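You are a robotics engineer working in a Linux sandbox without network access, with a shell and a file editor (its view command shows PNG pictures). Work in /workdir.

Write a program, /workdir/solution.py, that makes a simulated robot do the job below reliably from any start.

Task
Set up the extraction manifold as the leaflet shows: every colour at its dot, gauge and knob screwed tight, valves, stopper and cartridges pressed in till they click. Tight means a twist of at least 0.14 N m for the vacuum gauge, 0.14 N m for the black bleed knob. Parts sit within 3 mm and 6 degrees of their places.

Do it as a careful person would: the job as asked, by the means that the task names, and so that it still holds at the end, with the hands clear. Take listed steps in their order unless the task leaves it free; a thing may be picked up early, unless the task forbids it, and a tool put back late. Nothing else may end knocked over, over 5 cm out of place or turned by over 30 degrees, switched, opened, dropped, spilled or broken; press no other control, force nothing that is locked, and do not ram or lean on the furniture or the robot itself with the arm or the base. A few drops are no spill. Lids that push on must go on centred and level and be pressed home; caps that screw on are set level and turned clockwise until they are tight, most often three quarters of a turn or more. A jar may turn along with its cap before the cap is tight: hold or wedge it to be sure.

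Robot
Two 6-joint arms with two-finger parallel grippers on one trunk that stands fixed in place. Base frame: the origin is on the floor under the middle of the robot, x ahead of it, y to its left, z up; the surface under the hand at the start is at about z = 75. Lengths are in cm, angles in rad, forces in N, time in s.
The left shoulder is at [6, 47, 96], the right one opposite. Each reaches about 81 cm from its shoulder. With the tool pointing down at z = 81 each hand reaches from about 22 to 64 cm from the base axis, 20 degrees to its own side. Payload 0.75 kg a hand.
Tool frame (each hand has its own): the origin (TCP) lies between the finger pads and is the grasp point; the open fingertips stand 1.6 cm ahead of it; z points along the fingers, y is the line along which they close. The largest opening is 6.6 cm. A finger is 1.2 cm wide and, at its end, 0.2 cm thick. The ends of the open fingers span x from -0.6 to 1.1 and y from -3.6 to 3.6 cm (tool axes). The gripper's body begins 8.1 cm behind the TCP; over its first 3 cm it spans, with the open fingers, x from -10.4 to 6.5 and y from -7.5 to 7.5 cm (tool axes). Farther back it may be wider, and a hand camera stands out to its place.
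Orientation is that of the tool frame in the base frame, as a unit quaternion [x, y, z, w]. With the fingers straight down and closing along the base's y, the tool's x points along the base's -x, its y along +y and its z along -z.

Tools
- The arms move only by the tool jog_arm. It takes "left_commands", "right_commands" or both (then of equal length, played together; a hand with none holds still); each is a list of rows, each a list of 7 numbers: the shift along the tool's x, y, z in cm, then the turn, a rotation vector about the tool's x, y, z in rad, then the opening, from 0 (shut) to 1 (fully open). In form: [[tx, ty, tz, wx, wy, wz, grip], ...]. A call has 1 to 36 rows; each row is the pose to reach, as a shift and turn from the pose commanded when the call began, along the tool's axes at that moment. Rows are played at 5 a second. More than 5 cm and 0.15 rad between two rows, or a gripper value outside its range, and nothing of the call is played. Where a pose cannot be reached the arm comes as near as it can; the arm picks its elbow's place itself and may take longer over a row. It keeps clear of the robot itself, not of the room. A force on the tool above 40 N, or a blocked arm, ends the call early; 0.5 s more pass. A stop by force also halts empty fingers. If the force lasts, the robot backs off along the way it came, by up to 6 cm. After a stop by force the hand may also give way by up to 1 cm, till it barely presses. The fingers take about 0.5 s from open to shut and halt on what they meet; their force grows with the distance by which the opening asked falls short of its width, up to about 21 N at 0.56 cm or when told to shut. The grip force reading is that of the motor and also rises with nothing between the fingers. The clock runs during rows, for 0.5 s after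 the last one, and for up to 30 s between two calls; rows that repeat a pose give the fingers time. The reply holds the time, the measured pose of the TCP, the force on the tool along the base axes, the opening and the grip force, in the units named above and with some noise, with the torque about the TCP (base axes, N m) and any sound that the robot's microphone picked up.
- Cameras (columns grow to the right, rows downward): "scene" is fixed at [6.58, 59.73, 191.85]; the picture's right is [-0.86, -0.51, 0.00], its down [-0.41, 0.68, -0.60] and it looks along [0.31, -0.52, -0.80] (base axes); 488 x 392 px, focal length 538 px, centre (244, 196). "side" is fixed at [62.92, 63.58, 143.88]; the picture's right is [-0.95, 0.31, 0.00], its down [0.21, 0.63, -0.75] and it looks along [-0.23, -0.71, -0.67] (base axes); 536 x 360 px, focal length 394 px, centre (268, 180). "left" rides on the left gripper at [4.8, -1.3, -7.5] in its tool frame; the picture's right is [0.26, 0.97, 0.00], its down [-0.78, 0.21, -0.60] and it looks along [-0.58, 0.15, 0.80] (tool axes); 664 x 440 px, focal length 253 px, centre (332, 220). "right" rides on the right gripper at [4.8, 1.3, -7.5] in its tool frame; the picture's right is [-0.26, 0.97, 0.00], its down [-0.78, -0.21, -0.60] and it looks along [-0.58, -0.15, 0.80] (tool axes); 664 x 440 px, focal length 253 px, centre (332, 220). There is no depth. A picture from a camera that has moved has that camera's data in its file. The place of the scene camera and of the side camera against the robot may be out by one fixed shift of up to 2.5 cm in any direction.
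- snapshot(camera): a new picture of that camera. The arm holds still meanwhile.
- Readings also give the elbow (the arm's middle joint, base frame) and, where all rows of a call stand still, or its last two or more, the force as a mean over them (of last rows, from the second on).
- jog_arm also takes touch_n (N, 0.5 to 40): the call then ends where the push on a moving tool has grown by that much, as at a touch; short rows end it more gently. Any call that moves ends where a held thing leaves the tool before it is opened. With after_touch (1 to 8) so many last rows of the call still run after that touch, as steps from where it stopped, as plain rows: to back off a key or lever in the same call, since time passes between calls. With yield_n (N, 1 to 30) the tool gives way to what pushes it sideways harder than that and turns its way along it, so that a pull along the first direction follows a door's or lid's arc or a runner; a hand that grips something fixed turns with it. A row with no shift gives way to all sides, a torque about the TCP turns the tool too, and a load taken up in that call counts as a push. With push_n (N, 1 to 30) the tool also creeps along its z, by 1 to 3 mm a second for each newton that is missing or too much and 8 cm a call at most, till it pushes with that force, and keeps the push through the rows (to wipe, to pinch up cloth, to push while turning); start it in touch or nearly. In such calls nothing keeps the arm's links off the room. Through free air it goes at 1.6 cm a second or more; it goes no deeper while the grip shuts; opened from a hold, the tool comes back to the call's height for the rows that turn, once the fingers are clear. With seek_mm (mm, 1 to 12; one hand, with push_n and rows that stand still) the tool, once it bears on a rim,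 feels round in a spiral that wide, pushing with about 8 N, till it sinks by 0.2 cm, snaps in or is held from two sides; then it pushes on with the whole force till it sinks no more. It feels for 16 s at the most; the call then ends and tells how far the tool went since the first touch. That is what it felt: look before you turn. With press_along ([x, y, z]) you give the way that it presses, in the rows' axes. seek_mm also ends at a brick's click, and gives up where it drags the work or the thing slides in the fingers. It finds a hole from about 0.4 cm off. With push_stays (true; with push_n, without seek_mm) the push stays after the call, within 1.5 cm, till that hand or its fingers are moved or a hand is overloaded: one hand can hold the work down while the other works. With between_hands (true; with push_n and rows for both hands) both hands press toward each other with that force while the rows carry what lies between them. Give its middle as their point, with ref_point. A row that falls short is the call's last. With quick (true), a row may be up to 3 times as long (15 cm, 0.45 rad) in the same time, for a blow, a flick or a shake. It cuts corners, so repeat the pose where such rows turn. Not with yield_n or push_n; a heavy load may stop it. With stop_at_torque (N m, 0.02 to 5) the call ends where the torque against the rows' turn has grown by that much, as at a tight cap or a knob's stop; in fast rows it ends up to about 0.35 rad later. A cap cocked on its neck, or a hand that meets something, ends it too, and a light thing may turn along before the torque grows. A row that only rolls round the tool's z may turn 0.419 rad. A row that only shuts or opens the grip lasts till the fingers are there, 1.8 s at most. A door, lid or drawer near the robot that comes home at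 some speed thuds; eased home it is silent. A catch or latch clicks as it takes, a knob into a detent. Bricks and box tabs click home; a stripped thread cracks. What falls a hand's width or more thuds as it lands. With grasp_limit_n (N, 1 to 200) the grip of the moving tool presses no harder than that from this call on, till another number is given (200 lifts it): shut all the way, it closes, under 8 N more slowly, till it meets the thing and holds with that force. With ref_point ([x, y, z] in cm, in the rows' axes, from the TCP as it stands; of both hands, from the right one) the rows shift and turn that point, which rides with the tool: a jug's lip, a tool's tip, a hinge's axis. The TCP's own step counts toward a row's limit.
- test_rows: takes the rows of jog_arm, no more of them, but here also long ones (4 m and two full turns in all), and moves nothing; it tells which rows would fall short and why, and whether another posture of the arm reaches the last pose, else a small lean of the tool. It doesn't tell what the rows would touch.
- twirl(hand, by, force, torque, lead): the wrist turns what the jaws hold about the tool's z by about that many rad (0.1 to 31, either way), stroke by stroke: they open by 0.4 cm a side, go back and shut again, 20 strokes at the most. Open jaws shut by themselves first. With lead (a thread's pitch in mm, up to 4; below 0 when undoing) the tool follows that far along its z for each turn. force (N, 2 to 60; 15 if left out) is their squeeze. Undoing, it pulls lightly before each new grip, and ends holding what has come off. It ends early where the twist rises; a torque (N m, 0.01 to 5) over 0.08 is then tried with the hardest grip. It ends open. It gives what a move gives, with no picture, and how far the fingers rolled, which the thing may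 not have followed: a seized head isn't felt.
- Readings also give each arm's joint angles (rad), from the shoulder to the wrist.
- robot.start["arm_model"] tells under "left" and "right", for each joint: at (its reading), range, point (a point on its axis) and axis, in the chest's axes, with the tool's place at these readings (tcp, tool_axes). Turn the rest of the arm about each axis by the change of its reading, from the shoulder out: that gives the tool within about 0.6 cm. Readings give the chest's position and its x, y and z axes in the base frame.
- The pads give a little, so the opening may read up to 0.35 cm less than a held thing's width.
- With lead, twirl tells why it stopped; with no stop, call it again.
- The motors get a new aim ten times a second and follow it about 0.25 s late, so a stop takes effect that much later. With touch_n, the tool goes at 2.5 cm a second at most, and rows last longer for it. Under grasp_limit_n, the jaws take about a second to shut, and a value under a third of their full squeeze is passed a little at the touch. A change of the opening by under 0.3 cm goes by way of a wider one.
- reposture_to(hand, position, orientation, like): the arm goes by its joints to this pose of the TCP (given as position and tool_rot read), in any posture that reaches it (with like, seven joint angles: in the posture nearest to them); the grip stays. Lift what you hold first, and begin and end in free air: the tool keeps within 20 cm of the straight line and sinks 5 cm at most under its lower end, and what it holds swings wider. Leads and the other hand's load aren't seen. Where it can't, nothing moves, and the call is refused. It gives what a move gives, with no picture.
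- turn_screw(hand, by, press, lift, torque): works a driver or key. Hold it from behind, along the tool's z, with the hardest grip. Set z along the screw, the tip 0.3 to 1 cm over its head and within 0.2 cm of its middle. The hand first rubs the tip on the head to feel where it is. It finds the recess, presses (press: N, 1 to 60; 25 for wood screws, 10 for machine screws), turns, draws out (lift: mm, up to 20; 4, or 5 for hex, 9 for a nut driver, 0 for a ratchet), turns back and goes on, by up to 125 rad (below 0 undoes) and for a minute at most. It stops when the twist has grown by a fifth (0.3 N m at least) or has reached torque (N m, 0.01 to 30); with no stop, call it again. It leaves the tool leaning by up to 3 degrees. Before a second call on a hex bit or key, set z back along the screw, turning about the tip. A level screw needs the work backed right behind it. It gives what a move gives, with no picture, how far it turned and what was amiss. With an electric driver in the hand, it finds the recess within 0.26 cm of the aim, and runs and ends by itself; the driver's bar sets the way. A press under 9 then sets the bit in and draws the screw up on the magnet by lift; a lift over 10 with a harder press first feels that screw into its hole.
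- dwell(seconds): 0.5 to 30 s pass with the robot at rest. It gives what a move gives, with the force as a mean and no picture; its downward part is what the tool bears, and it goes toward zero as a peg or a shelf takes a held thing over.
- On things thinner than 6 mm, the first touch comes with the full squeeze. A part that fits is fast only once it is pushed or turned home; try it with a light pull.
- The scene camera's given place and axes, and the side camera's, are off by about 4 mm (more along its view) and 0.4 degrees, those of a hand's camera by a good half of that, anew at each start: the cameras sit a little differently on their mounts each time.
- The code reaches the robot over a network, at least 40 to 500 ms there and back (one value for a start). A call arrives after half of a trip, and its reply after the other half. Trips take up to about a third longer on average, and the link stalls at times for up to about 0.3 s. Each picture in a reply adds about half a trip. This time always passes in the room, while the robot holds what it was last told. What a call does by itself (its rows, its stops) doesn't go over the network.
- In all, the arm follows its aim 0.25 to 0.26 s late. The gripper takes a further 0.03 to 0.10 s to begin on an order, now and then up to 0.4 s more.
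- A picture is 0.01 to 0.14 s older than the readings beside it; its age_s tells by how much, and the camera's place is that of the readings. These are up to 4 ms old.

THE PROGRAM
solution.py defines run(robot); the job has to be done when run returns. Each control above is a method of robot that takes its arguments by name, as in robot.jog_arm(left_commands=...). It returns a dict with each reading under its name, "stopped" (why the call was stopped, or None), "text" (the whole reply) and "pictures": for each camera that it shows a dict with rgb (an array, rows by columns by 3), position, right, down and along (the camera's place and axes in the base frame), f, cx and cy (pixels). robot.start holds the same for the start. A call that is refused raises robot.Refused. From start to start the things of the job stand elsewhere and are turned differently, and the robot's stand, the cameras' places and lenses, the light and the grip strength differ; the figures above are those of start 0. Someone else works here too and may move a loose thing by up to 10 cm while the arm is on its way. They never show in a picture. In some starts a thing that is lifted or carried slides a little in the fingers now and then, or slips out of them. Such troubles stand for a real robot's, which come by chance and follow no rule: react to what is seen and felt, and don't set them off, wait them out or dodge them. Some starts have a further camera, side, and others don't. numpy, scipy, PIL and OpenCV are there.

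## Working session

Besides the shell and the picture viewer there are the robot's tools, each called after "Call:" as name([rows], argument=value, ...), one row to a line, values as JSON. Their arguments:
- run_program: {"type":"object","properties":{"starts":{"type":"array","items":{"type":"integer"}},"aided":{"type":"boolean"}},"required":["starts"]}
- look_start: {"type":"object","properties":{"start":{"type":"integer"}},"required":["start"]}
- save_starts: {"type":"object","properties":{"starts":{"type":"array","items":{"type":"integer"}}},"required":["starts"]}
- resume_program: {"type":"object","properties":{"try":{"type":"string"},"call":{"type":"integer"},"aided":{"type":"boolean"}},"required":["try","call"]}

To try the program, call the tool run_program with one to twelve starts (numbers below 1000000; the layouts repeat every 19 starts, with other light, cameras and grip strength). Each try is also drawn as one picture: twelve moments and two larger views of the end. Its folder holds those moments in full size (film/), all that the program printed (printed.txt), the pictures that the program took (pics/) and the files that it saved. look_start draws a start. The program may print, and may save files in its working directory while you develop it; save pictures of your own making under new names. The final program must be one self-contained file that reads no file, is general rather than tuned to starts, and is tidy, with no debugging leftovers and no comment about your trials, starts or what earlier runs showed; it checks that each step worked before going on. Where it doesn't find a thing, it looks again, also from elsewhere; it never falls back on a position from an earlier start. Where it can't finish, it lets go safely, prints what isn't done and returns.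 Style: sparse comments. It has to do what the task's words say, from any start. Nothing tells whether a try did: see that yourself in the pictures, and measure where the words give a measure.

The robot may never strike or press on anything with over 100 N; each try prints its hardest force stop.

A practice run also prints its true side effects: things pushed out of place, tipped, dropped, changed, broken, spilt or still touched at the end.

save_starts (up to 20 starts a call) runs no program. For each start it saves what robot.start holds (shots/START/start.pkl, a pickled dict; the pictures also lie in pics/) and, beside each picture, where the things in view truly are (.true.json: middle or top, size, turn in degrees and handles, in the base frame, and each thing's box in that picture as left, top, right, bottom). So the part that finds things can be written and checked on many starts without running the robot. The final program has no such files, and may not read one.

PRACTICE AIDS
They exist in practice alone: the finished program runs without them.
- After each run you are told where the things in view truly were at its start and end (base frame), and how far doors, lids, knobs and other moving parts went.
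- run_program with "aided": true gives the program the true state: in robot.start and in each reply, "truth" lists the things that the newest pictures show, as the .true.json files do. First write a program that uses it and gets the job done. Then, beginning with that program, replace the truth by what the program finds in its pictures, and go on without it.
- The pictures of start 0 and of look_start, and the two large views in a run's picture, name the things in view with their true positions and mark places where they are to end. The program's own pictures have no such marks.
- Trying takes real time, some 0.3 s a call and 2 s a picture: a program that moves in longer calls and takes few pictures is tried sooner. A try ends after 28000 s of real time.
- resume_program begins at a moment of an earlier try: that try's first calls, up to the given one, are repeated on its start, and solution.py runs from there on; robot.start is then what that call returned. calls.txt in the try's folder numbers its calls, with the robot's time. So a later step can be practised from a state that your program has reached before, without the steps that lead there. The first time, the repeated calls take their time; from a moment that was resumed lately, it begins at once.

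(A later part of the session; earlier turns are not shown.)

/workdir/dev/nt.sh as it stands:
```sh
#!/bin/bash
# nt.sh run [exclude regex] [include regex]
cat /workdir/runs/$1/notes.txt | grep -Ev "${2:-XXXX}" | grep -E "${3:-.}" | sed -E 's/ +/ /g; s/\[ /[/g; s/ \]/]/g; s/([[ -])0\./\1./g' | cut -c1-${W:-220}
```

```bash
cd /workdir/dev; ./nt.sh 023_start0 "look|checkp|close|File|\^" | cut -c1-100 | awk 'NR<22 || /##|TROUB|miss|click|enter|>>|in hand 1/'
```

```text
486/0 ## 13 pressing the blue valve in
486/0 pick blue valve 2.2 .28 .22 1.17
489/1 locate blue valve .94 29 [9.5 -.01 .8] [. .]
491/2 locate blue valve .93 36 [9.49 -.01 .81] [.01 .]
492/2 at [-.04 -.06 .06]
495/3 in hand 0 .6 21 [.03 -.07 -. -. . .]
497/4 in hand 0 .74 29 [.03 .01 -. -. . .]
499/5 in hand 0 .8 33 [.05 .02 .03 -. . .]
500/5 miss [.16 -.04 .22] [-.01 -.01 .]
501/5 entered [.09 .01 -.15]
504/5 >> jog_arm heard: snap
504/5 clicked [-.1 -.26 -.75]
508/6 locate blue valve .78 38 [1.58 -.01 2.61] [-. .]
508/6 ## 14 pressing the green valve in
508/6 pick green valve .0 .0 .31 1.14
511/7 locate green valve .91 20 [-9.49 -. .8] [-. .]
513/8 locate green valve .95 40 [-9.48 .01 .8] [-. .]
514/8 at [-.01 -.01 .06]
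517/9 in hand 0 .77 29 [-. -.04 -.02 -. . .]
519/10 in hand 0 .82 28 [-.02 .03 . -. .01 -.]
521/11 in hand 0 .85 32 [.01 .04 .01 -. . -.]
522/11 miss [.05 -.07 .28] [-.01 -. .]
523/11 entered [.02 .01 -.29]
525/11 >> jog_arm heard: snap
525/11 clicked [.01 -. -.71]
529/12 ## 15 pressing the yellow valve in
543/17 miss [.09 -.06 .28] [-. -. -.]
544/17 entered [-.11 .03 -.13]
547/17 >> jog_arm heard: snap
547/17 clicked [-.13 -.03 -.71]
551/18 ## 16 pressing the red valve in
565/23 miss [.09 -.04 .37] [. . -.]
566/23 entered [.03 .05 -.14]
568/23 >> jog_arm heard: snap
568/23 clicked [-.02 -. -.65]
572/24 ## 17 pressing the purple cartridge in
585/29 in hand 1 .87 56 [.16 .06 -.3 . -.03 -.]
586/29 miss [-.05 -.05 .24] [. . -.]
587/29 entered [.04 .14 -.1]
588/29 >> jog_arm heard: snap
588/29 clicked [-.03 .03 -.52]
592/30 ## 18 pressing the blue cartridge in
603/34 in hand 1 .87 59 [.08 .14 -.23 -.01 -.01 -.]
606/35 miss [.07 -.07 .06] [-. . -.01]
607/35 entered [.05 .08 -.14]
608/35 >> jog_arm heard: snap
608/35 clicked [-.09 .04 -.5]
612/36 ## 19 pressing the green cartridge in
626/41 miss [-.01 .01 .18] [-. . -.]
627/41 entered [.03 .05 -.42]
628/41 >> jog_arm heard: snap
628/41 clicked [.01 .02 -.6]
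632/42 ## 20 pressing the yellow cartridge in
645/47 in hand 1 .86 51 [.09 .07 -.28 . -.01 .]
646/47 miss [-.11 -. .31] [-. -. -.]
647/47 entered [.04 .08 -.13]
648/47 >> jog_arm heard: snap
648/47 clicked [-.05 -.09 -.48]
652/48 ## 21 pressing the red cartridge in
666/53 miss [.17 -.08 .25] [-. -.01 .]
667/53 entered [.08 .09 -.19]
668/53 >> jog_arm heard: snap
668/53 clicked [-.1 -.09 -.66]
```

```bash
cd /workdir/dev; ls; wc -l p*.py dbg.py; cat mk.sh
```

```text
a1.py
a2.py
a3.py
a4.py
a5.py
ba.py
base0.py
crop.py
dbg.py
e1.py
e2.py
e3.py
e4.py
e5.py
e6.py
e7.py
kin.py
lay.py
mk.sh
models0.py
mos.py
nt.sh
p1_motion.py
p2_vision.py
p3_models.py
p4_world.py
p5_room.py
p6_job.py
t1.py
t10.py
t11.py
t12.py
t2.py
t3.py
t4.py
t5.py
t6.py
t7.py
t8.py
t9.py
tune.py
vlib.py
  345 p1_motion.py
  312 p2_vision.py
  122 p3_models.py
  223 p4_world.py
  138 p5_room.py
  601 p6_job.py
   74 dbg.py
 1815 total
#!/bin/bash
# mk.sh experiment.py [run_dir call]
cd /workdir/dev
cat p1_motion.py p2_vision.py p3_models.py p4_world.py p5_room.py p6_job.py dbg.py $1 > ../solution.py
if [ -n "$2" ]; then python - $2 $3 >> ../solution.py <<'P'
import sys,base64,zlib
print('RESUME=(%s,%r)'%(sys.argv[2],base64.b64encode(zlib.compress(open(f'../runs/{sys.argv[1]}/ck{sys.argv[2]}.pkl','rb').read())).decode()))
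P
fi
python -m py_compile ../solution.py && echo built
```

```bash
cd /workdir/dev; cat p6_job.py
```

```text
# ---------------------------------------------------------------- the job

SCREW_PLACE, FILL_PLACE = np.array([26.5, 12., np.pi / 2]), np.array([26.5, -2.5, np.pi / 2])
VIEWS = {"left": [(52, 17, 0.4), (55, 20, -1.4), (62, 4, -0.5), (40, -8, -1.)],
         "right": [(57, -38, -0.6), (57, -40, 1.4), (58, -18, 0.6), (40, -12, 1.)]}


def view(target, facing, distance, tilt=0.55):
    """The tool pose from which the hand camera has the target in the free part of its picture."""
    T = tool([0, 0, 0], facing, tilt - 0.33)
    return shifted(T, target - distance * (np.sin(tilt) * flat(facing) - np.cos(tilt) * UP) - at(T, [4.8, 0, -7.5]))


def upright(T, hold, tip):
    """The tool pose near T in which a held part stands upright with its lower end at `tip`."""
    axis = np.cross(T[:3, :3] @ hold[:3, 2], UP)
    R = spin(axis / np.sinc(np.arcsin(np.linalg.norm(axis)) / np.pi)) @ T[:3, :3]
    return frame(tip - R @ hold[:3, 3], R)


def holding(part, P, facing, lean):
    """The tool pose that has a part standing at P between its pads."""
    return pinch(at(P, [0, 0, part.grasp]), facing, lean, 0.05 if part.kind in PORTS else 0.27)


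class Hands:
    """Looking, travelling, gripping and dragging."""

    def __init__(self, robot):
        self.link = Link(robot)
        self.left, self.right = self.arms = [Arm(self.link, name) for name in ("left", "right")]
        self.world = World(self.link, self.arms)
        self.troubles = Trouble, robot.Refused
        self.drags, self.shot, self.taken_at, self.taken_level = 0, None, None, 0.

    def rest_pose(self, arm):
        side = np.sign(arm.shoulder[1])
        return tool([30, 42 * side, 104], -0.2 * side)

    def use(self, arm):
        for other in self.arms:
            if other is not arm and np.linalg.norm(other.pose[:3, 3] - self.rest_pose(other)[:3, 3]) > 4:
                self.travel(other, self.rest_pose(other))

    def within_reach(self, arm, T):
        for _ in range(30):
            if arm.solve(T, 0., 0.5) is not None:
                return T
            T = shifted(T, -0.7 * flat(arm.bearing(at(T, [0, 0, -HAND]))))
        raise Trouble(f"the {arm.name} arm cannot get near {np.round(T[:3, 3], 1)}")

    def outline(self, arm):
        points = hand_points(min(arm.read("opening"), FULL_OPEN))
        return points if arm.load is None else np.vstack([points, at(arm.hold, shell(arm.load.blocks))])

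    def clear(self, arm, T):
        """T, or a pose near it that is within reach and over all that stands there."""
        ground = Ground(self.world, 1.2)
        for _ in range(2):
            T = self.within_reach(arm, shifted(T, max(ground.depth(at(T, self.outline(arm))).max() + 1.5, 0) * UP))
        return T

    def travel(self, arm, T, step=4.):
        """Rises, crosses over all that stands in the way, and sinks to T."""
        start, end = arm.joints, arm.solve(T)
        if end is None:
            raise Trouble(f"the {arm.name} arm cannot reach {np.round(T[:3, 3], 1)}")
        ground, points = Ground(self.world, 1.2), self.outline(arm)
        n = int(np.abs((end - start) * [55, 35, 35, 20, 20, 12]).max() / 2) + 2
        poses = [arm.skew(q) @ arm.forward(q) for q in np.linspace(start, end, n)]
        for _ in range(2):
            need = np.array([P[2, 3] + max(ground.depth(at(P, points)).max() + 1.5, 0) for P in poses])
            need = np.max([need, np.r_[need[1:], 0], np.r_[0, need[:-1]]], 0)
            need = np.minimum(np.maximum.accumulate(need), np.maximum.accumulate(need[::-1])[::-1])
            poses = [self.within_reach(arm, shifted(P, (z - P[2, 3]) * UP)) for P, z in zip(poses, need)]
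        poses = poses[:-1:2] + poses[-1:]
        ends = [self.within_reach(arm, shifted(P, t * (Q[2, 3] - P[2, 3]) * UP))
                for P, Q in ((arm.pose, poses[0]), (T, poses[-1])) for t in (0.5, 0.75)]
        route = ends[:2] * int(poses[0][2, 3] - arm.pose[2, 3] > 6) + poses + ends[:1:-1] * int(poses[-1][2, 3] - T[2, 3] > 6)
        self.go(arm, *route, T, step=step)

    def go(self, arm, *poses, step=3.):
        self.check(arm, arm.move(*poses, step=step))

    def check(self, arm, stopped):
        load = arm.load
        if load is not None and (arm.read("opening") < 0.3 or "left the tool" in str(stopped)):
            arm.load = None
            if isinstance(load, Part):
                load.rest(None, arm.pose @ arm.hold)
            else:
                load.level = 0.
                self.world.put(load, arm.pose @ arm.hold, 2., 0.2)
            checkpoint(self, 'dropped ' + load.name)  #D
            raise Trouble(f"the {load.name} slipped out of the fingers")
        if stopped:
            raise Trouble(f"the {arm.name} arm was stopped: {stopped}")

    def look(self, arm, *things):
        """Takes a picture and updates the things from it. Returns those that it showed."""
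        self.shot = self.world.snap(arm)
        seen = [thing for thing in things if self.world.sight(arm, self.shot, thing)]
        note('look', arm.name, [t.name[:3] + ('+' if t in seen else '-') for t in things], *[self.world.x[self.world.index[t]] for t in seen[:2]])  #D
        return seen

    def look_at(self, arm, target, facing, distance, *things):
        self.use(arm)
        self.travel(arm, self.clear(arm, view(np.array(target, float), facing, distance)), 4.5)
        return self.look(arm, *things)

    def nearer_arm(self, point):
        return min(self.arms, key=lambda arm: np.linalg.norm(arm.shoulder[:2] - point[:2]))

    def find(self, thing):
        """Looks for a thing where it was, then from all round."""
        world = self.world
        if thing.known:
            p = at(world.pose(thing), [0, 0, 3])
            arm = self.nearer_arm(p)
            for turn, distance in ((0, 34), (0.6, 40)):
                if self.look_at(arm, p, arm.bearing(p) + turn, distance, thing):
                    return
        for x, y in [(x, y) for y in (-15, -35, 8, 28) for x in (38, 58)]:
            arm = self.nearer_arm(np.array([x, y]))
            if self.look_at(arm, [x, y, world.bench + 2], arm.bearing([x, y]) * 0.6, 38, thing):
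                return
        raise Trouble(f"the {thing.name} is not to be seen")

    def survey(self):
        world = self.world
        for arm in self.arms:
            arm.reposture(self.rest_pose(arm))
        for arm in self.arms:
            for x, y, facing in VIEWS[arm.name]:
                self.look_at(arm, [x, y, world.bench + 2], facing, 38, *world.things)
        for thing in world.things:
            if not thing.known:
                self.find(thing)
        for arm, holder in ((self.right, world.valves), (self.left, world.tubes)):
            self.use(arm)
            p = at(world.pose(holder), [0, 0, 24]) - [8, 0, 0]
            for turn in (-2., -0.7, 0.7, 2.):
                self.travel(arm, self.within_reach(arm, tool(p, arm.bearing(p) + turn)))
                self.look(arm, *(thing for thing in world.things if not thing.loose))
            note('mount', arm.errors[21:24], np.sqrt(np.diag(world.P))[world.index[arm][21:24]])  #D

    def close_in(self, arm, thing, aim, heights, part=None):
        """Comes down on the pose that `aim` gives, looking at the thing from each height."""
        before = aim()
        for k, height in enumerate(heights):
            T = shifted(aim(), height * UP)
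            if k:
                self.go(arm, T)
            else:
                self.travel(arm, self.within_reach(arm, T))
            if not self.look(arm, thing) and not k:
                self.find(thing)
                raise Trouble(f"the {thing.name} was not where expected")
            if part is not None:
                self.world.locate(arm, self.shot, part)
            if np.linalg.norm(aim()[:3, 3] - before[:3, 3]) > 2.5:
                raise Trouble(f"the {thing.name} has moved")
        self.go(arm, aim(), step=1.5)
        note('at', (arm.pose[:3, 3] - aim()[:3, 3]))  #D

    def close(self, arm, width):
        before, opening = arm.read("opening"), arm.jaws(0, grasp_limit_n=200)
        note('close', width, opening, arm.read('grip_force'))  #D
        if not width - 0.55 < opening < width + 0.3:
            arm.jaws(before)
            raise Trouble(f"the {arm.name} fingers closed to {opening} cm instead of {width}")

    def take_hold(self, thing, grip):
        arm = grip.arm
        self.use(arm)
        arm.jaws(grip.opening)
        self.close_in(arm, thing, lambda: self.world.pose(thing) @ grip.T, (9, 3.5))
        self.close(arm, grip.width)

    def drag(self, thing, grips, wish, shortfall, enough):
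        world = self.world
        for _ in range(8):
            if shortfall(world.x[world.index[thing]]) <= enough:
                return
            self.drags += 1
            grip, way = plan_drag(world, thing, grips, wish, shortfall, self.drags)
            note('drag', thing.name, grip.arm.name, grip.T[:3, 3], grip.facing, grip.lean, grip.motion, way[0], way[-1], plan_drag.best[0], len(plan_drag.best[3]))  #D
            arm, first = grip.arm, world.pose(thing)
            self.take_hold(thing, grip)
            error = world.pose(thing)[:3, 3] - first[:3, 3]
            poses = [frame([x, y, world.bench + 0.1] + error * (1 - k / len(way)), rot_z(yaw)) for k, (x, y, yaw) in enumerate(way)]
            try:
                self.go(arm, *[T @ grip.T for T in poses], step=1.2)
            finally:
                arm.relax()
                note('dragged', arm.pose[:3, 3] - (poses[-1] @ grip.T)[:3, 3], arm.read('opening'))  #D
                world.put(thing, arm.pose @ inv(grip.T), 0.7, 0.06)
                arm.jaws(grip.opening)
            self.travel(arm, self.within_reach(arm, shifted(arm.pose, 9 * UP)))
            if not self.look(arm, thing):
                self.find(thing)
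        raise Trouble(f"the {thing.name} does not follow the hand")

    def best_hold(self, arm, part, P, lean, rise, ground):
        """The cost and facing of the best way to hold a part that stands at P."""
        points, out = hand_points(part.width + 0.9), []
        for facing in arm.bearing(P[:3, 3]) + np.linspace(-1.5, 1.5, 31):
            T = holding(part, P, facing, lean)
            wrist = at(T, [0, 0, -HAND]) - arm.shoulder
            far, roll = np.linalg.norm(wrist + rise * UP), abs(wrap(facing - heading(wrist)))
            touching = [np.sqrt((g.depth(at(T, points)) > -0.1).sum()) for g in ground]
            out.append((1e3 * (far > WRIST_REACH or (lean > 0 and roll > 1.2)) + roll + 10 * touching[0] + touching[1], facing))
        return min(out)

    def pick(self, arm, part, goal, headroom):
        """Takes a part from its holder. Returns a tool pose that would hold it at the goal."""
        world = self.world
        if part.home is None:
            self.recover(part)
        self.use(arm)
        rise = part.home.mouth - part.home.seat + 0.9
        ground, options = [Ground(world, margin, part) for margin in (0.2, 0.7)], []
        for lean in np.arange(0, 0.75, 0.07):
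            (a, here), (b, there) = (self.best_hold(arm, part, P, lean, r, ground) for P, r in ((world.where(part), rise), (goal, headroom)))
            options.append((a + b + 8 * lean, lean, here, there))
        cost, lean, here, there = min(options)
        note('pick', part.name, round(cost, 1), lean, round(here, 2), round(there, 2))  #D
        if cost > 1e3:
            raise Trouble(f"the {part.name} is out of reach")
        arm.jaws(part.width + 1.3)
        self.close_in(arm, part.home, lambda: holding(part, world.where(part), here, lean), (10, 3.2), part)
        P = world.where(part)
        part.rest(None, P)
        self.close(arm, part.width)
        self.lift(arm, part, P, rise)
        return holding(part, goal, there, lean)

    def lift(self, arm, load, P, rise):
        arm.load, arm.hold, self.taken_at = load, inv(arm.pose) @ P, arm.pose
        self.rise(arm, rise)
        self.look(arm)
        self.world.in_hand(arm, self.shot)

    def part_aim(self, arm, thing, mouth, T):
        return lambda height: upright(T, arm.hold, at(self.world.pose(thing), mouth) + height * UP)

    def thing_aim(self, arm, level):
        return lambda height: self.world.pose(self.world.chamber) @ frame((level + height) * UP) @ inv(arm.hold)

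    def offset(self, arm, aim):
        """How far the lower end of the load is from the mouth that it is aimed at."""
        return (arm.pose @ arm.hold)[:3, 3] - (aim(0) @ arm.hold)[:3, 3]

    def bring(self, arm, thing, aim, heights):
        """Carries the load over its place and lowers it, looking from each height but the last."""
        if np.linalg.norm(self.offset(arm, aim)[:2]) > 1.5:
            self.travel(arm, self.within_reach(arm, aim(heights[0])))
        else:
            self.go(arm, self.within_reach(arm, aim(heights[0])), step=1.)
        for k, height in enumerate(heights[1:]):
            before = aim(0)
            self.look(arm, thing)
            self.world.in_hand(arm, self.shot)
            if np.linalg.norm(nudge(before, aim(0), before[:3, 3]) * [1, 1, 1, 8, 8, 8]) > 0.8:
                self.travel(arm, self.within_reach(arm, aim(heights[k])), 1.5)
                self.look(arm, thing)
                self.world.in_hand(arm, self.shot)
            self.go(arm, self.within_reach(arm, aim(height)), step=0.7)
        note('miss', self.offset(arm, aim), unspin((arm.pose @ inv(aim(0)))[:3, :3]))  #D

    def enter(self, arm, thing, aim, first, depth):
        """Starts the load into its opening, feeling round for it where it stands on the edge."""
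        for height in (first, 2.5, 2.5):
            self.bring(arm, thing, aim, (height, 1.4, 0.4))
            self.go(arm, aim(-depth), step=0.4)
            note('entered', self.offset(arm, aim))  #D
            if self.offset(arm, aim)[2] > 0.5 - depth:
                self.check(arm, arm.lean_on(3))
                note('leaned', self.offset(arm, aim))  #D
            if self.offset(arm, aim)[2] < 0.5 - depth:
                return
        raise Trouble(f"the {arm.load.name} does not go in")

    def let_go(self, arm, width):
        arm.relax()
        arm.jaws(width, grasp_limit_n=200)
        arm.load = None

    def rise(self, arm, height):
        self.go(arm, self.within_reach(arm, shifted(arm.pose, height * UP)), step=1.5)

    def inspect(self, arm, part):
        """How far over its seat a part stands that was just let go. It counts as lost where it is not seen."""
        world, thing, seat = self.world, part.home, part.place
        p = at(world.where(part), [0, 0, part.grasp])
        for turn in (None, 0.5, -0.5):
            if turn is None:
                self.look(arm, thing)
            else:
                self.look_at(arm, p, arm.bearing(p) + turn, 18, thing)
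            if world.locate(arm, self.shot, part, 0, 0.08, 0.3):
                height, part.place = part.place[2, 3] - seat[2, 3], seat
                return height
        part.rest(None, world.where(part))
        raise Trouble(f"the {part.name} is not in its place")

    def put_back(self, arm, T):
        """Stands the held part in its place in the holder."""
        part = arm.load
        holder, seat = part.slot
        aim = self.part_aim(arm, holder, np.r_[seat[:2], holder.mouth], T)
        self.enter(arm, holder, aim, 4, min(holder.mouth - holder.seat, 1.5))
        self.go(arm, aim(holder.seat - holder.mouth + 0.1), step=0.7)
        self.let_go(arm, part.width + 1.1)
        part.rest(holder, frame(seat))
        self.rise(arm, 4)

    def recover(self, part):
        raise Trouble(f"the {part.name} is lost")

    def clear_hands(self):
        """After a trouble: puts down what is still held and lifts the hands clear."""
        for arm in self.arms:
            try:
                if arm.load is not None:
                    self.go(arm, self.clear(arm, arm.pose), step=1.)
                    if isinstance(arm.load, Part):
                        self.put_back(arm, self.taken_at)
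                    else:
                        self.travel(arm, self.taken_at)
                        arm.load.level = self.taken_level
                        self.world.put(arm.load, arm.pose @ arm.hold, 0.5, 0.05)
            except self.troubles as trouble:
                print(trouble)
            try:
                if isinstance(arm.load, Part):
                    arm.load.rest(None, arm.pose @ arm.hold)
                if arm.grip == 0:
                    self.let_go(arm, arm.read("opening") + 1.1)
                if self.clear(arm, arm.pose)[2, 3] > arm.pose[2, 3] + 0.1:
                    self.go(arm, self.clear(arm, arm.pose), step=1.)
            except self.troubles as trouble:
                print(trouble)


class Job(Hands):
    def move_chamber(self, wish):
        chamber, grips, z = self.world.chamber, [], RIM - 1.3
        for arm, side, flip in itertools.product(self.arms, (1, -1), (0, np.pi)):
            grips += [Grip(arm, [x, side * 4.59, z], flip, 0, 0.6, 3., "slide") for x in (-6, 0, 6)]
            grips += [Grip(arm, [side * 10.97, 0, z], flip + np.pi / 2, 0, 0.6, 3., motion) for motion in ("slide", (-side * 9.8, 0, 0))]

        def shortfall(states):
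            off = states - wish
            return np.maximum(np.hypot(off[..., 0], off[..., 1]) - 0.3, 0) + 15 * np.maximum(np.abs(wrap(2 * off[..., 2])) - 0.3, 0)

        self.drag(chamber, grips, wish, shortfall, 1.8)

    def find_knob(self):
        world, arm = self.world, self.left
        knob = world.parts["knob"] = Part("knob")
        knob.rest(world.stand, frame([-3.5, 0, world.stand.seat]))
        sightings = 0
        for turn in (0.9, -0.9, 0.3, -0.3):
            p = at(world.where(knob), [0, 0, 2])
            self.look_at(arm, p, arm.bearing(p) + turn, 22, world.stand)
            sightings += world.locate(arm, self.shot, knob, 2.)
            if sightings == 2:
                break
        if not sightings:
            knob.rest(None, world.where(knob))

    def start_thread(self, arm, part, stud):
        world, chamber = self.world, self.world.chamber
        T = self.pick(arm, part, world.pose(chamber) @ frame(stud), 1.)
        T = frame(T[:3, 3], rot_z(arm.bearing(T[:3, 3]) + 1.1 - heading(-T[:2, 0])) @ T[:3, :3])
        aim = self.part_aim(arm, chamber, stud, T)
        for first in (6, 2.5, 2.5):
            self.bring(arm, chamber, aim, (first, 1.5, 0.3))
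            if np.linalg.norm(self.offset(arm, aim)[:2]) < 0.22:
                break
        pivot = at(world.pose(chamber), stud)
        turning = [nudged(aim(-0.25), np.r_[0, 0, 0, 0, 0, -a], pivot) for a in np.arange(1, 22) * 0.11]
        self.check(arm, arm.press(aim(-0.25), 3, turning))
        note('started', self.offset(arm, aim))  #D
        part.rest(chamber, frame(stud - 0.25 * UP))
        self.let_go(arm, part.width + 1.1)

    def regrip(self, arm, part, stud):
        """Rolls the open hand back and centres it on the part."""
        world = self.world
        arm.roll(-2.6)
        world.loosen(world.chamber, 0.25, 0.02)
        self.look(arm, world.chamber)
        if not world.locate(arm, self.shot, part, 0, 0.2, 0.3):
            self.rise(arm, 4)
            self.inspect(arm, part)
        p = at(world.where(part), [0, 0, part.grasp + 0.05])
        part.place = frame([*stud[:2], part.place[2, 3]])
        T = pinch(p, arm.bearing(p) + 2.6, 0, 0)
        note('stroke', part.place[2, 3] - stud[2], nudge(T, arm.pose, p))  #D
        if np.linalg.norm(arm.pose[:2, 3] - T[:2, 3]) > 1.5:
            self.travel(arm, shifted(T, 3 * UP))
        if np.abs(nudge(T, arm.pose, p) * [1, 1, 0.6, 5, 5, 0]).max() > 0.15:
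            self.go(arm, shifted(T, 0.6 * UP), T, step=0.5)

    def screw(self, name):
        world, arm, chamber = self.world, self.left, self.world.chamber
        part, stud = world.parts[name], np.array([PORTS[name], 0, STUD_TOP])
        if part.home is not chamber:
            self.move_chamber(SCREW_PLACE)
            self.start_thread(arm, part, stud)
        else:
            p = at(world.where(part), [0, 0, part.grasp + 4])
            self.travel(arm, pinch(p, arm.bearing(p) + 2.6, 0, 0))
        for _ in range(12):
            self.regrip(arm, part, stud)
            arm.jaws(0, grasp_limit_n=10)
            if arm.roll(2.6, 0.25, stop_at_torque=0.1) and self.tighten(arm):
                break
            self.let_go(arm, part.width + 1.1)
        else:
            raise Trouble(f"the {name} does not get tight")
        self.let_go(arm, part.width + 1.1)
        self.rise(arm, 5)
        note('screwed', self.inspect(arm, part) + part.place[2, 3] - stud[2])  #D

    def tighten(self, arm):
        """Turns on with the hardest grip. True once the wrist is wound up by a twist of some 0.25 N m."""
        arm.jaws(0, grasp_limit_n=200)
        for _ in range(8):
            before = arm.joints[5]
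            arm.roll(before + 0.036)
            note('tighten', arm.joints[5] - before, arm.command[5] - arm.joints[5], arm.read('ft_torque'))  #D
            if arm.command[5] - arm.joints[5] > 0.029:
                return True
        return False

    def fetch(self, thing, drags, lifts):
        """Drags the rack or the lid until a hand can lift it and set it on the chamber, and lifts it."""
        world = self.world
        self.find(world.chamber)
        if not thing.level:
            self.move_chamber(FILL_PLACE)
        self.find(thing)
        goal = world.x[world.index[world.chamber]]
        lifts = [g for g in lifts if g.strain(goal, world.bench + RIM + 1)[0] == 0]
        if not lifts:
            raise Trouble("the chamber is out of reach")

        def shortfalls(states):
            ground = Ground(world, 1., thing)
            return np.array([g.strain(states, world.bench + 7)[0] +
                             np.sqrt((ground.depth(carried(states, g.points, world.bench + thing.level - 0.1)) > 0).sum(-1)) for g in lifts])

        if not thing.level:
            self.drag(thing, drags, goal + [17, 0, 0], lambda states: shortfalls(states).min(0), 0.8)
        state = world.x[world.index[thing]]
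        awkward = [g.strain(state, world.bench)[1] + 2 * g.strain(goal, world.bench + RIM)[1] for g in lifts]
        grip = lifts[np.argmin(10 * shortfalls(state) + awkward)]
        note('lift', thing.name, grip.arm.name, grip.facing, shortfalls(state), np.array(awkward))  #D
        p = at(world.pose(world.chamber), [0, 0, 6])
        self.look_at(grip.arm, p, grip.arm.bearing(p), 28, world.chamber)
        self.take_hold(thing, grip)
        thing.known, self.taken_level = False, thing.level
        self.lift(grip.arm, thing, world.pose(thing), 2.5)
        checkpoint(self, thing.name + ' held')  #D
        return grip.arm

    def check_seat(self, arm, thing):
        """Makes sure that the rack or the lid lies level, centred and at its full depth."""
        world = self.world
        p = at(world.pose(world.chamber), [0, 0, 8])
        for turn in (0.4, -0.4, 0.9):
            self.look_at(arm, p, arm.bearing(p) + turn, 24, world.chamber)
            T = world.pose(world.chamber) @ frame(thing.level * UP)
            fit = Fit(self.shot, arm.camera(self.shot.T), thing.body, T, np.diag(np.square([0.4] * 3 + [0.04] * 3)), T[:3, 3],
                      world.scenery(thing))
            off = at(inv(T) @ fit.T, [[8, 0, 0], [-8, 0, 0]]) - [[8, 0, 0], [-8, 0, 0]]
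            note('seat', thing.name, round(fit.share, 2), round(fit.count), *off, fit.x if fit.count else None)  #D
            if fit.share > 0.55 and fit.count > 30 and np.abs(off).max() < 0.4:
                self.look(arm, thing)
                return
        self.find(thing)
        raise Trouble(f"the {thing.name} is not seated")

    def set_rack(self):
        world, rack, chamber = self.world, self.world.rack, self.world.chamber
        drags = [Grip(arm, [end * 10.1, 0, 7.3], side * np.pi / 2, lean, 0.4, 2.4)
                 for arm, end, side, lean in itertools.product(self.arms, (1, -1), (1, -1), (0, 0.3, 0.55))]
        lifts = [Grip(arm, [0, 0, RACK_TOP + 0.2], facing, 0, 3.9, 5.4) for arm in self.arms for facing in (0, np.pi)]
        arm = self.fetch(rack, drags, lifts)
        aim = self.thing_aim(arm, RIM)
        self.enter(arm, chamber, aim, 2.5, 1.2)
        self.go(arm, aim(FLOOR - RIM + 0.7), step=1.)
        note('down', self.offset(arm, aim), arm.read('opening'))  #D
        if self.offset(arm, aim)[2] > FLOOR - RIM + 2:
            raise Trouble("the rack sticks in the chamber")
        self.let_go(arm, 4.25)
        note('open', arm.read('opening'))  #D
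        rack.level = FLOOR
        world.put(rack, world.pose(chamber), 0.2, 0.02)
        self.rise(arm, 8)
        self.check_seat(arm, rack)

    def set_tube(self, colour):
        world, arm, rack = self.world, self.left, self.world.rack
        part, seat = world.parts[f"{colour} tube"], frame([DOTS[colour], 0, TUBE_SEAT])
        T = self.pick(arm, part, world.pose(rack) @ seat, RIM - FLOOR + 0.5)
        aim = self.part_aim(arm, rack, [DOTS[colour], 0, RACK_TOP], T)
        self.enter(arm, rack, aim, 5.5, 1.5)
        self.go(arm, aim(TUBE_SEAT + 0.1 - RACK_TOP), step=0.8)
        note('down', self.offset(arm, aim))  #D
        self.let_go(arm, part.width + 0.9)
        part.rest(rack, seat)
        self.rise(arm, 5)
        if self.inspect(arm, part) > 0.5:
            raise Trouble(f"the {part.name} stands too high")

    def set_lid(self):
        world, lid, chamber = self.world, self.world.lid, self.world.chamber
        drags = [Grip(arm, [end * 8, 0, SOCKET_TOP + 0.15], facing, lean, 1.22, 2.2) for arm, end, facing, lean in
                 itertools.product(self.arms, (1, -1), np.arange(12) * np.pi / 6, (0, 0.3, 0.55, 0.78))]
        lifts = [Grip(arm, [0, 0, 2.55], facing, 0, 2.9, 4.6) for arm in self.arms for facing in (0, np.pi)]
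        arm = self.fetch(lid, drags, lifts)
        aim = self.thing_aim(arm, RIM)
        self.enter(arm, chamber, aim, 2.5, PLUG + 0.15)
        self.check(arm, arm.lean_on(6))
        note('down', self.offset(arm, aim), arm.read('opening'))  #D
        self.let_go(arm, 4.6)
        lid.level = RIM - PLUG
        world.put(lid, world.pose(chamber), 0.2, 0.02)
        self.rise(arm, 5)
        self.check_seat(arm, lid)

    def click_in(self, arm):
        """Presses harder and harder, short of what would make the part slide in the fingers."""
        clicks = self.link.clicks
        for force in (7, 3, 3, 3):
            self.check(arm, arm.lean_on(force))
            if self.link.clicks > clicks:
                return True
        return False

    def plug(self, name, colour, level):
        world, arm, lid = self.world, self.right, self.world.lid
        part, mouth = world.parts[name], np.array([DOTS[colour], 0, level])
        T = self.pick(arm, part, world.pose(lid) @ frame(mouth), 3)
        aim = self.part_aim(arm, lid, mouth, T)
        for first in (4, 2.5, 2.5, 2.5, 2.5):
            self.bring(arm, lid, aim, (first, 1.3, 0.3))
            if np.linalg.norm(self.offset(arm, aim)[:2]) > 0.2:
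                continue
            clicks = self.link.clicks
            self.go(arm, aim(-0.5), step=0.3)
            note('entered', self.offset(arm, aim))  #D
            if self.link.clicks > clicks or self.click_in(arm):
                break
            arm.relax()
            self.look(arm, lid)
            world.in_hand(arm, self.shot)
            note('no click', self.offset(arm, aim))  #D
        else:
            raise Trouble(f"the {name} does not click in")
        note('clicked', self.offset(arm, aim))  #D
        self.let_go(arm, part.width + 1.1)
        part.rest(lid, frame(mouth - TIP * UP))
        self.rise(arm, 4)
        self.inspect(arm, part)

    def far_first(self, arm, thing, colours):
        return sorted(colours, key=lambda c: -np.linalg.norm(at(self.world.pose(thing), [DOTS[c], 0, 0]) - arm.shoulder))

    def steps(self):
        yield "finding the things", self.survey
        yield "finding the knob", self.find_knob
        for name in PORTS:
            yield f"screwing on the {name}", self.screw, name
        yield "setting the rack in", self.set_rack
        for colour in self.far_first(self.left, self.world.chamber, COLOURS):
            yield f"setting the {colour} tube in", self.set_tube, colour
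        yield "setting the lid on", self.set_lid
        for colour in self.far_first(self.right, self.world.chamber, DOTS):
            name = "stopper" if colour == "black" else f"{colour} valve"
            yield f"pressing the {name} in", self.plug, name, colour, SOCKET_TOP
        for colour in self.far_first(self.right, self.world.chamber, COLOURS):
            name = f"{colour} cartridge"
            yield f"pressing the {name} in", self.plug, name, colour, SOCKET_TOP - TIP + SIZES["valve"][0]

    def attempt(self, title, step, *arguments):
        for _ in range(4):
            try:
                step(*arguments)
                return True
            except self.troubles as trouble:
                print(f"{title}: {trouble}")
                note('TROUBLE', title, trouble)  #D
                self.clear_hands()
        return False
```

```bash
cd /workdir/dev; cat p1_motion.py
```

```text
"""Sets up the extraction manifold: knob and gauge, rack, tubes, lid, valves and stopper, cartridges."""
import copy
import itertools
import re

import cv2
import numpy as np
from scipy.optimize import linear_sum_assignment
from scipy.spatial.transform import Rotation

UP = np.array([0., 0., 1.])
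UPPER, BEND, FORE, HAND = np.hypot(30, 5.955), np.arctan2(5.955, 30), 30., 20.
ROLL_LIMIT = 2.95
FULL_OPEN = 6.6
STIFFNESS = np.array([43., 265., 227., 10.4, 37., 10.4])
# What sets a hand off from its readings: joint offsets, passing joint errors, sag, shoulder place, camera mount.
ERROR_SPREAD = np.repeat([0.02, 0.05, 0.0008, 0.002, 0.008, 0.2, 0.004, 0.25, 0.005], [3, 3, 3, 3, 3, 3, 3, 3, 3])


class Trouble(Exception):
    pass


# ---------------------------------------------------------------- geometry

def unit(v):
    return v / np.linalg.norm(v, axis=-1, keepdims=True)


def wrap(a):
    return (a + np.pi) % (2 * np.pi) - np.pi


def spin(w):
    return Rotation.from_rotvec(w).as_matrix()


def unspin(R):
    return Rotation.from_matrix(R).as_rotvec()


def rot_y(a):
    c, s = np.cos(a), np.sin(a)
    return np.array([[c, 0, s], [0, 1, 0], [-s, 0, c]])


def rot_z(a):
    c, s = np.cos(a), np.sin(a)
    return np.array([[c, -s, 0], [s, c, 0], [0, 0, 1]])


def frame(p=(0, 0, 0), R=np.eye(3)):
    T = np.eye(4)
    T[:3, :3], T[:3, 3] = R, p
    return T


def inv(T):
    return frame(-T[:3, :3].T @ T[:3, 3], T[:3, :3].T)


def at(T, p):
    return np.asarray(p, float) @ T[:3, :3].T + T[:3, 3]


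def shifted(T, d):
    return frame(T[:3, 3] + d, T[:3, :3])


def heading(v):
    return np.arctan2(v[1], v[0])


def flat(a):
    return np.array([np.cos(a), np.sin(a), 0.])


def tool(p, facing, lean=0.):
    """Tool pose with level jaws; the fingers lean from straight down toward the heading `facing`."""
    return frame(p, rot_z(facing) @ rot_y(-lean) @ np.diag([-1., 1., -1.]))


def pinch(p, facing, lean=0., across=0.27):
    """The same, with the middle of the pads at p."""
    T = tool([0, 0, 0], facing, lean)
    return shifted(T, p - at(T, [across, 0, 0.9]))


def nudged(T, x, pivot):
    """T shifted by x[:3] and turned by x[3:] about the pivot, all along base axes."""
    R = spin(x[3:])
    return frame(pivot + x[:3] + R @ (T[:3, 3] - pivot), R @ T[:3, :3])


def nudge(A, B, pivot):
    """The shift and turn about the pivot that take A to B."""
    D = B @ inv(A)
    return np.r_[at(D, pivot) - pivot, unspin(D[:3, :3])]


def blend(A, B, t):
    return frame(A[:3, 3] + t * (B[:3, 3] - A[:3, 3]), A[:3, :3] @ spin(t * unspin(A[:3, :3].T @ B[:3, :3])))


# ---------------------------------------------------------------- arms

class Arm:
    """Moves one arm by its readings and leads each joint's command across its friction band."""

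    def __init__(self, link, name):
        self.link, self.name = link, name
        start = link.robot.start
        model = start["arm_model"][name]
        self.shoulder = np.round(start["chest position"], 1) + model["point"][1]
        self.sense = np.sign(model["axis"][0][2])
        self.signs = np.array([self.sense, 1, 1, self.sense, 1, self.sense])
        self.grip, self.load, self.hold = 1., None, np.eye(4)
        self.errors = np.zeros(len(ERROR_SPREAD))
        self.trim = np.zeros((2, 6))
        self.way = np.zeros(6)
        self.forget()

    def read(self, key):
        return self.link.now[f"{self.name}_{key}"]

    @property
    def joints(self):
        return np.delete(self.read("joint angles"), 2) * self.signs

    @property
    def reading(self):
        by_joints = self.forward(self.joints)
        by_pose = frame(self.read("position"), Rotation.from_quat(self.read("tool_rot")).as_matrix())
        return frame(self.read("position"), blend(by_joints, by_pose, 0.5)[:3, :3])

    @property
    def pose(self):
        return self.skew(self.joints) @ self.reading

    def skew(self, q, errors=None):
        """The motion that takes the hand from where it is read to where it is."""
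        e = self.errors if errors is None else errors
        hand, fore = 0.24 * np.sin(q[1] + q[2] + q[4]), 0.6 * np.sin(q[1] + q[2])
        sag = np.array([0, e[12] * (0.6 * np.sin(q[1] + BEND) + fore + hand), e[13] * (fore + hand), 0, e[14] * 4 * hand, 0])
        return nudged(self.forward(q + e[:6] + e[6:12] + sag), e[15:21], self.shoulder) @ inv(self.forward(q))

    def camera(self, given, errors=None):
        e = self.errors if errors is None else errors
        return self.skew(self.joints, e) @ given @ frame(e[21:24], spin(e[24:]))

    def solve(self, T, roll=0., least_bend=0.3):
        """Joint readings at which the hand truly is at T, or None."""
        q = self.inverse(T, roll, BEND)
        q = self.joints if q is None else q
        for _ in range(2):
            q = self.inverse(inv(self.skew(q)) @ T, roll, least_bend)
            if q is None:
                break
        return q

    def forward(self, q):
        R = rot_z(q[0]) @ rot_y(q[1])
        p = self.shoulder + R @ [UPPER * np.sin(BEND), 0, UPPER * np.cos(BEND)]
        R = R @ rot_y(q[2])
        p = p + R[:, 2] * FORE
        R = R @ rot_z(q[3]) @ rot_y(q[4]) @ rot_z(q[5])
        return frame(p + R[:, 2] * HAND, R)

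    def inverse(self, T, roll=0., least_bend=0.42):
        w = T[:3, 3] - T[:3, 2] * HAND - self.shoulder
        d = np.linalg.norm(w)
        bend = (d * d - UPPER ** 2 - FORE ** 2) / (2 * UPPER * FORE)
        if not -0.9 < bend < np.cos(least_bend - BEND):
            return None
        q0, q2 = heading(w), np.arccos(bend) + BEND
        q1 = np.arctan2(np.hypot(w[0], w[1]), w[2]) - np.arccos((UPPER ** 2 + d * d - FORE ** 2) / (2 * UPPER * d)) - BEND
        M = (rot_z(q0) @ rot_y(q1 + q2)).T @ T[:3, :3]
        q5 = roll + wrap(np.arctan2(M[2, 1], -M[2, 0]) - roll)
        return np.array([q0, q1, q2, np.arctan2(M[1, 2], M[0, 2]), np.arccos(np.clip(M[2, 2], -1, 1)), q5])

    def reaches(self, T, least_bend=0.55):
        q = self.solve(T, 0., least_bend)
        return q is not None and abs(q[3]) < 1.2 and 0.25 < q[4] < 2.1 and abs(q[5]) < ROLL_LIMIT - 0.1

    def bearing(self, p):
        return heading(np.asarray(p)[:2] - self.shoulder[:2])

    def band(self, q):
        """Joint minus command when the joint has last moved up (row 0) or down (row 1)."""
        out = UPPER * np.sin(q[1] + BEND) + FORE * np.sin(q[1] + q[2])
        return 1e-3 * np.array([[-3, 3, -3, -3, -5, -6], [3, out, 16, 3, 6, 6]]) + self.trim

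    def forget(self):
        """After a call that the robot steered itself, the command is known only roughly."""
        self.command = self.joints - self.band(self.joints).mean(0)
        self.lost = np.ones(6, bool)

    def track(self, poses, step=3., turn=0.12):
        """Joint values along straight lines from here through the poses."""
        here, q, out = self.pose, self.joints, []
        for T in poses:
            span = max(np.linalg.norm(T[:3, 3] - here[:3, 3]) / step,
                       np.linalg.norm(unspin(here[:3, :3].T @ T[:3, :3])) / turn)
            n = max(1, int(np.ceil(span - 1e-6)))
            for k in range(1, n + 1):
                q = self.solve(blend(here, T, k / n), q[5])
                if q is None or abs(q[5]) > ROLL_LIMIT + 0.05:
                    raise Trouble(f"the {self.name} arm cannot reach {np.round(T[:3, 3], 1)}")
                out.append(q)
            here = T
        return out

    def lead(self, path):
        """Commands that make the joints follow the path."""
        q = self.inverse(self.reading, self.joints[5], BEND)
        q = self.joints if q is None else q
        lag, way, anchor, out = q - self.command, self.way.copy(), q.copy(), []
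        for target in path:
            moved = np.abs(target - anchor) > [6e-4, 2.5e-3, 1.5e-3, 1e-3, 1e-3, 4e-3]
            way = np.where(moved, np.sign(target - anchor), way)
            low, high = self.band(target)
            short = np.abs(target - q) < 0.02
            edge = np.where(way > 0, np.where(short, np.minimum(lag, low), low),
                            np.where(short, np.maximum(lag, high), high))
            lag = np.where(moved, edge, lag)
            anchor = np.where(moved, target, anchor)
            out.append(anchor - lag)
        return out, way

    def rows(self, commands):
        back, last, out = inv(self.forward(self.command)), np.eye(4), []
        for q in commands:
            D = back @ self.forward(q)
            rolls_only = np.allclose(D[:3, 2:], np.eye(4)[:3, 2:], atol=1e-9)
            span = max(np.linalg.norm(D[:3, 3] - last[:3, 3]) / 4.9,
                       np.linalg.norm(unspin(last[:3, :3].T @ D[:3, :3])) / (0.41 if rolls_only else 0.145))
            n = max(1, int(np.ceil(span)))
            for k in range(1, n + 1):
                M = blend(last, D, k / n)
                out.append([*M[:3, 3].tolist(), *unspin(M[:3, :3]).tolist(), self.grip])
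            last = D
        return out

    def play(self, commands, **options):
        """Sends joint commands as they are. Returns why the call was stopped, or None."""
        stopped = self.link.call("jog_arm", **{f"{self.name}_commands": self.rows(commands)}, **options)["stopped"]
        self.command = commands[-1]
        if stopped:
            self.command, self.lost = self.joints - np.clip(0, *self.band(self.joints)), np.ones(6, bool)
        return stopped

    def follow(self, path):
        while path:
            n, before = min(len(path), 30), self.joints
            while True:
                commands, way = self.lead(path[:n])
                if len(self.rows(commands)) <= 36 and abs(path[n - 1][5] - before[5]) < 2.6:
                    break
                n -= 1
            stopped = self.play(commands)
            if stopped:
                return stopped
            self.way = way
            self.learn(np.vstack([before, *path[:n]]))
            path = path[n:]
        return None

    def learn(self, path):
        q = self.joints
        tail = path[-1] - path[max(0, len(path) - 5)]
        slid = (tail * self.way > np.where(self.lost, 0.03, 0.008)) & (np.abs(q - path[-1]) < 0.07)
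        side = (self.way < 0).astype(int)
        miss = q - self.command - self.band(q)[side, np.arange(6)]
        self.command = self.command + miss * (slid & self.lost)
        self.trim[side, np.arange(6)] += 0.3 * np.clip(miss, -0.01, 0.01) * (slid & ~self.lost)
        self.lost &= ~slid

    def move(self, *poses, step=3.):
        return self.follow(self.track(poses, step))

    def jacobian(self, q):
        T = self.forward(q)
        return np.stack([nudge(T, self.forward(q + 1e-5 * e), T[:3, 3]) * 1e5 for e in np.eye(6)], 1)

    def press(self, T, force, then=(), step=0.5):
        """Moves to T, strains the soft joints to push down by that many newtons, and goes on under that push."""
        n = len(self.track([T], step))
        commands, self.way = self.lead(self.track([T, *then], step))
        rising = np.linspace(0, force, int(force / 4) + 2)[1:]
        forces = np.r_[np.zeros(n), rising, np.full(len(commands) - n + 1, force)]
        commands = commands[:n] + commands[n - 1:n] * len(rising) + commands[n:] + commands[-1:]
        return self.play([q - f * self.jacobian(q)[2] / 100 / STIFFNESS for q, f in zip(commands, forces)])

    def lean_on(self, force):
        """Pushes down harder by that many newtons."""
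        step = force * self.jacobian(self.joints)[2] / 100 / STIFFNESS
        return self.play([self.command - t * step for t in (0.5, 1, 1)])

    def roll(self, to, step=0.4, **options):
        """Turns the last joint alone."""
        commands = np.linspace(self.command, np.r_[self.command[:5], to], int(abs(to - self.command[5]) / step) + 2)[1:]
        for part in np.array_split(commands, int(abs(to - self.command[5]) / 2.9) + 1):
            stopped = self.play(part, **options)
            if stopped:
                return stopped
        return None

    def jaws(self, width, **options):
        self.grip = float(np.clip(width / FULL_OPEN, 0, 1))
        self.link.call("jog_arm", **{f"{self.name}_commands": [[0] * 6 + [self.grip]]}, **options)
        return self.read("opening")

    def relax(self):
        """Takes the strain off the joints."""
        q = self.joints
        low, high = self.band(q)
        self.play([q - np.clip(q - self.command, low + 0.2 * (high - low), high - 0.2 * (high - low))])

    def steered(self, name, **options):
        reply = self.link.call(name, **options)
        self.forget()
        return reply

    def reposture(self, T):
        q = self.solve(T)
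        T = self.forward(q)
        self.link.call("reposture_to", hand=self.name, position=T[:3, 3].tolist(),
                       orientation=Rotation.from_matrix(T[:3, :3]).as_quat().tolist(),
                       like=np.insert(q * self.signs, 2, 0.).tolist())
        self.command, self.lost = q, np.zeros(6, bool)


class Link:
    """The robot and its newest readings."""

    def __init__(self, robot):
        self.robot, self.now, self.clicks = robot, robot.start, 0

    def call(self, name, **options):
        self.now = getattr(self.robot, name)(**options)
        self.clicks += bool(re.search(r"heard:.*(snap|click)", self.now["text"]))
        return self.now

    def picture(self, camera):
        return self.robot.snapshot(camera=camera)["pictures"][camera]
```

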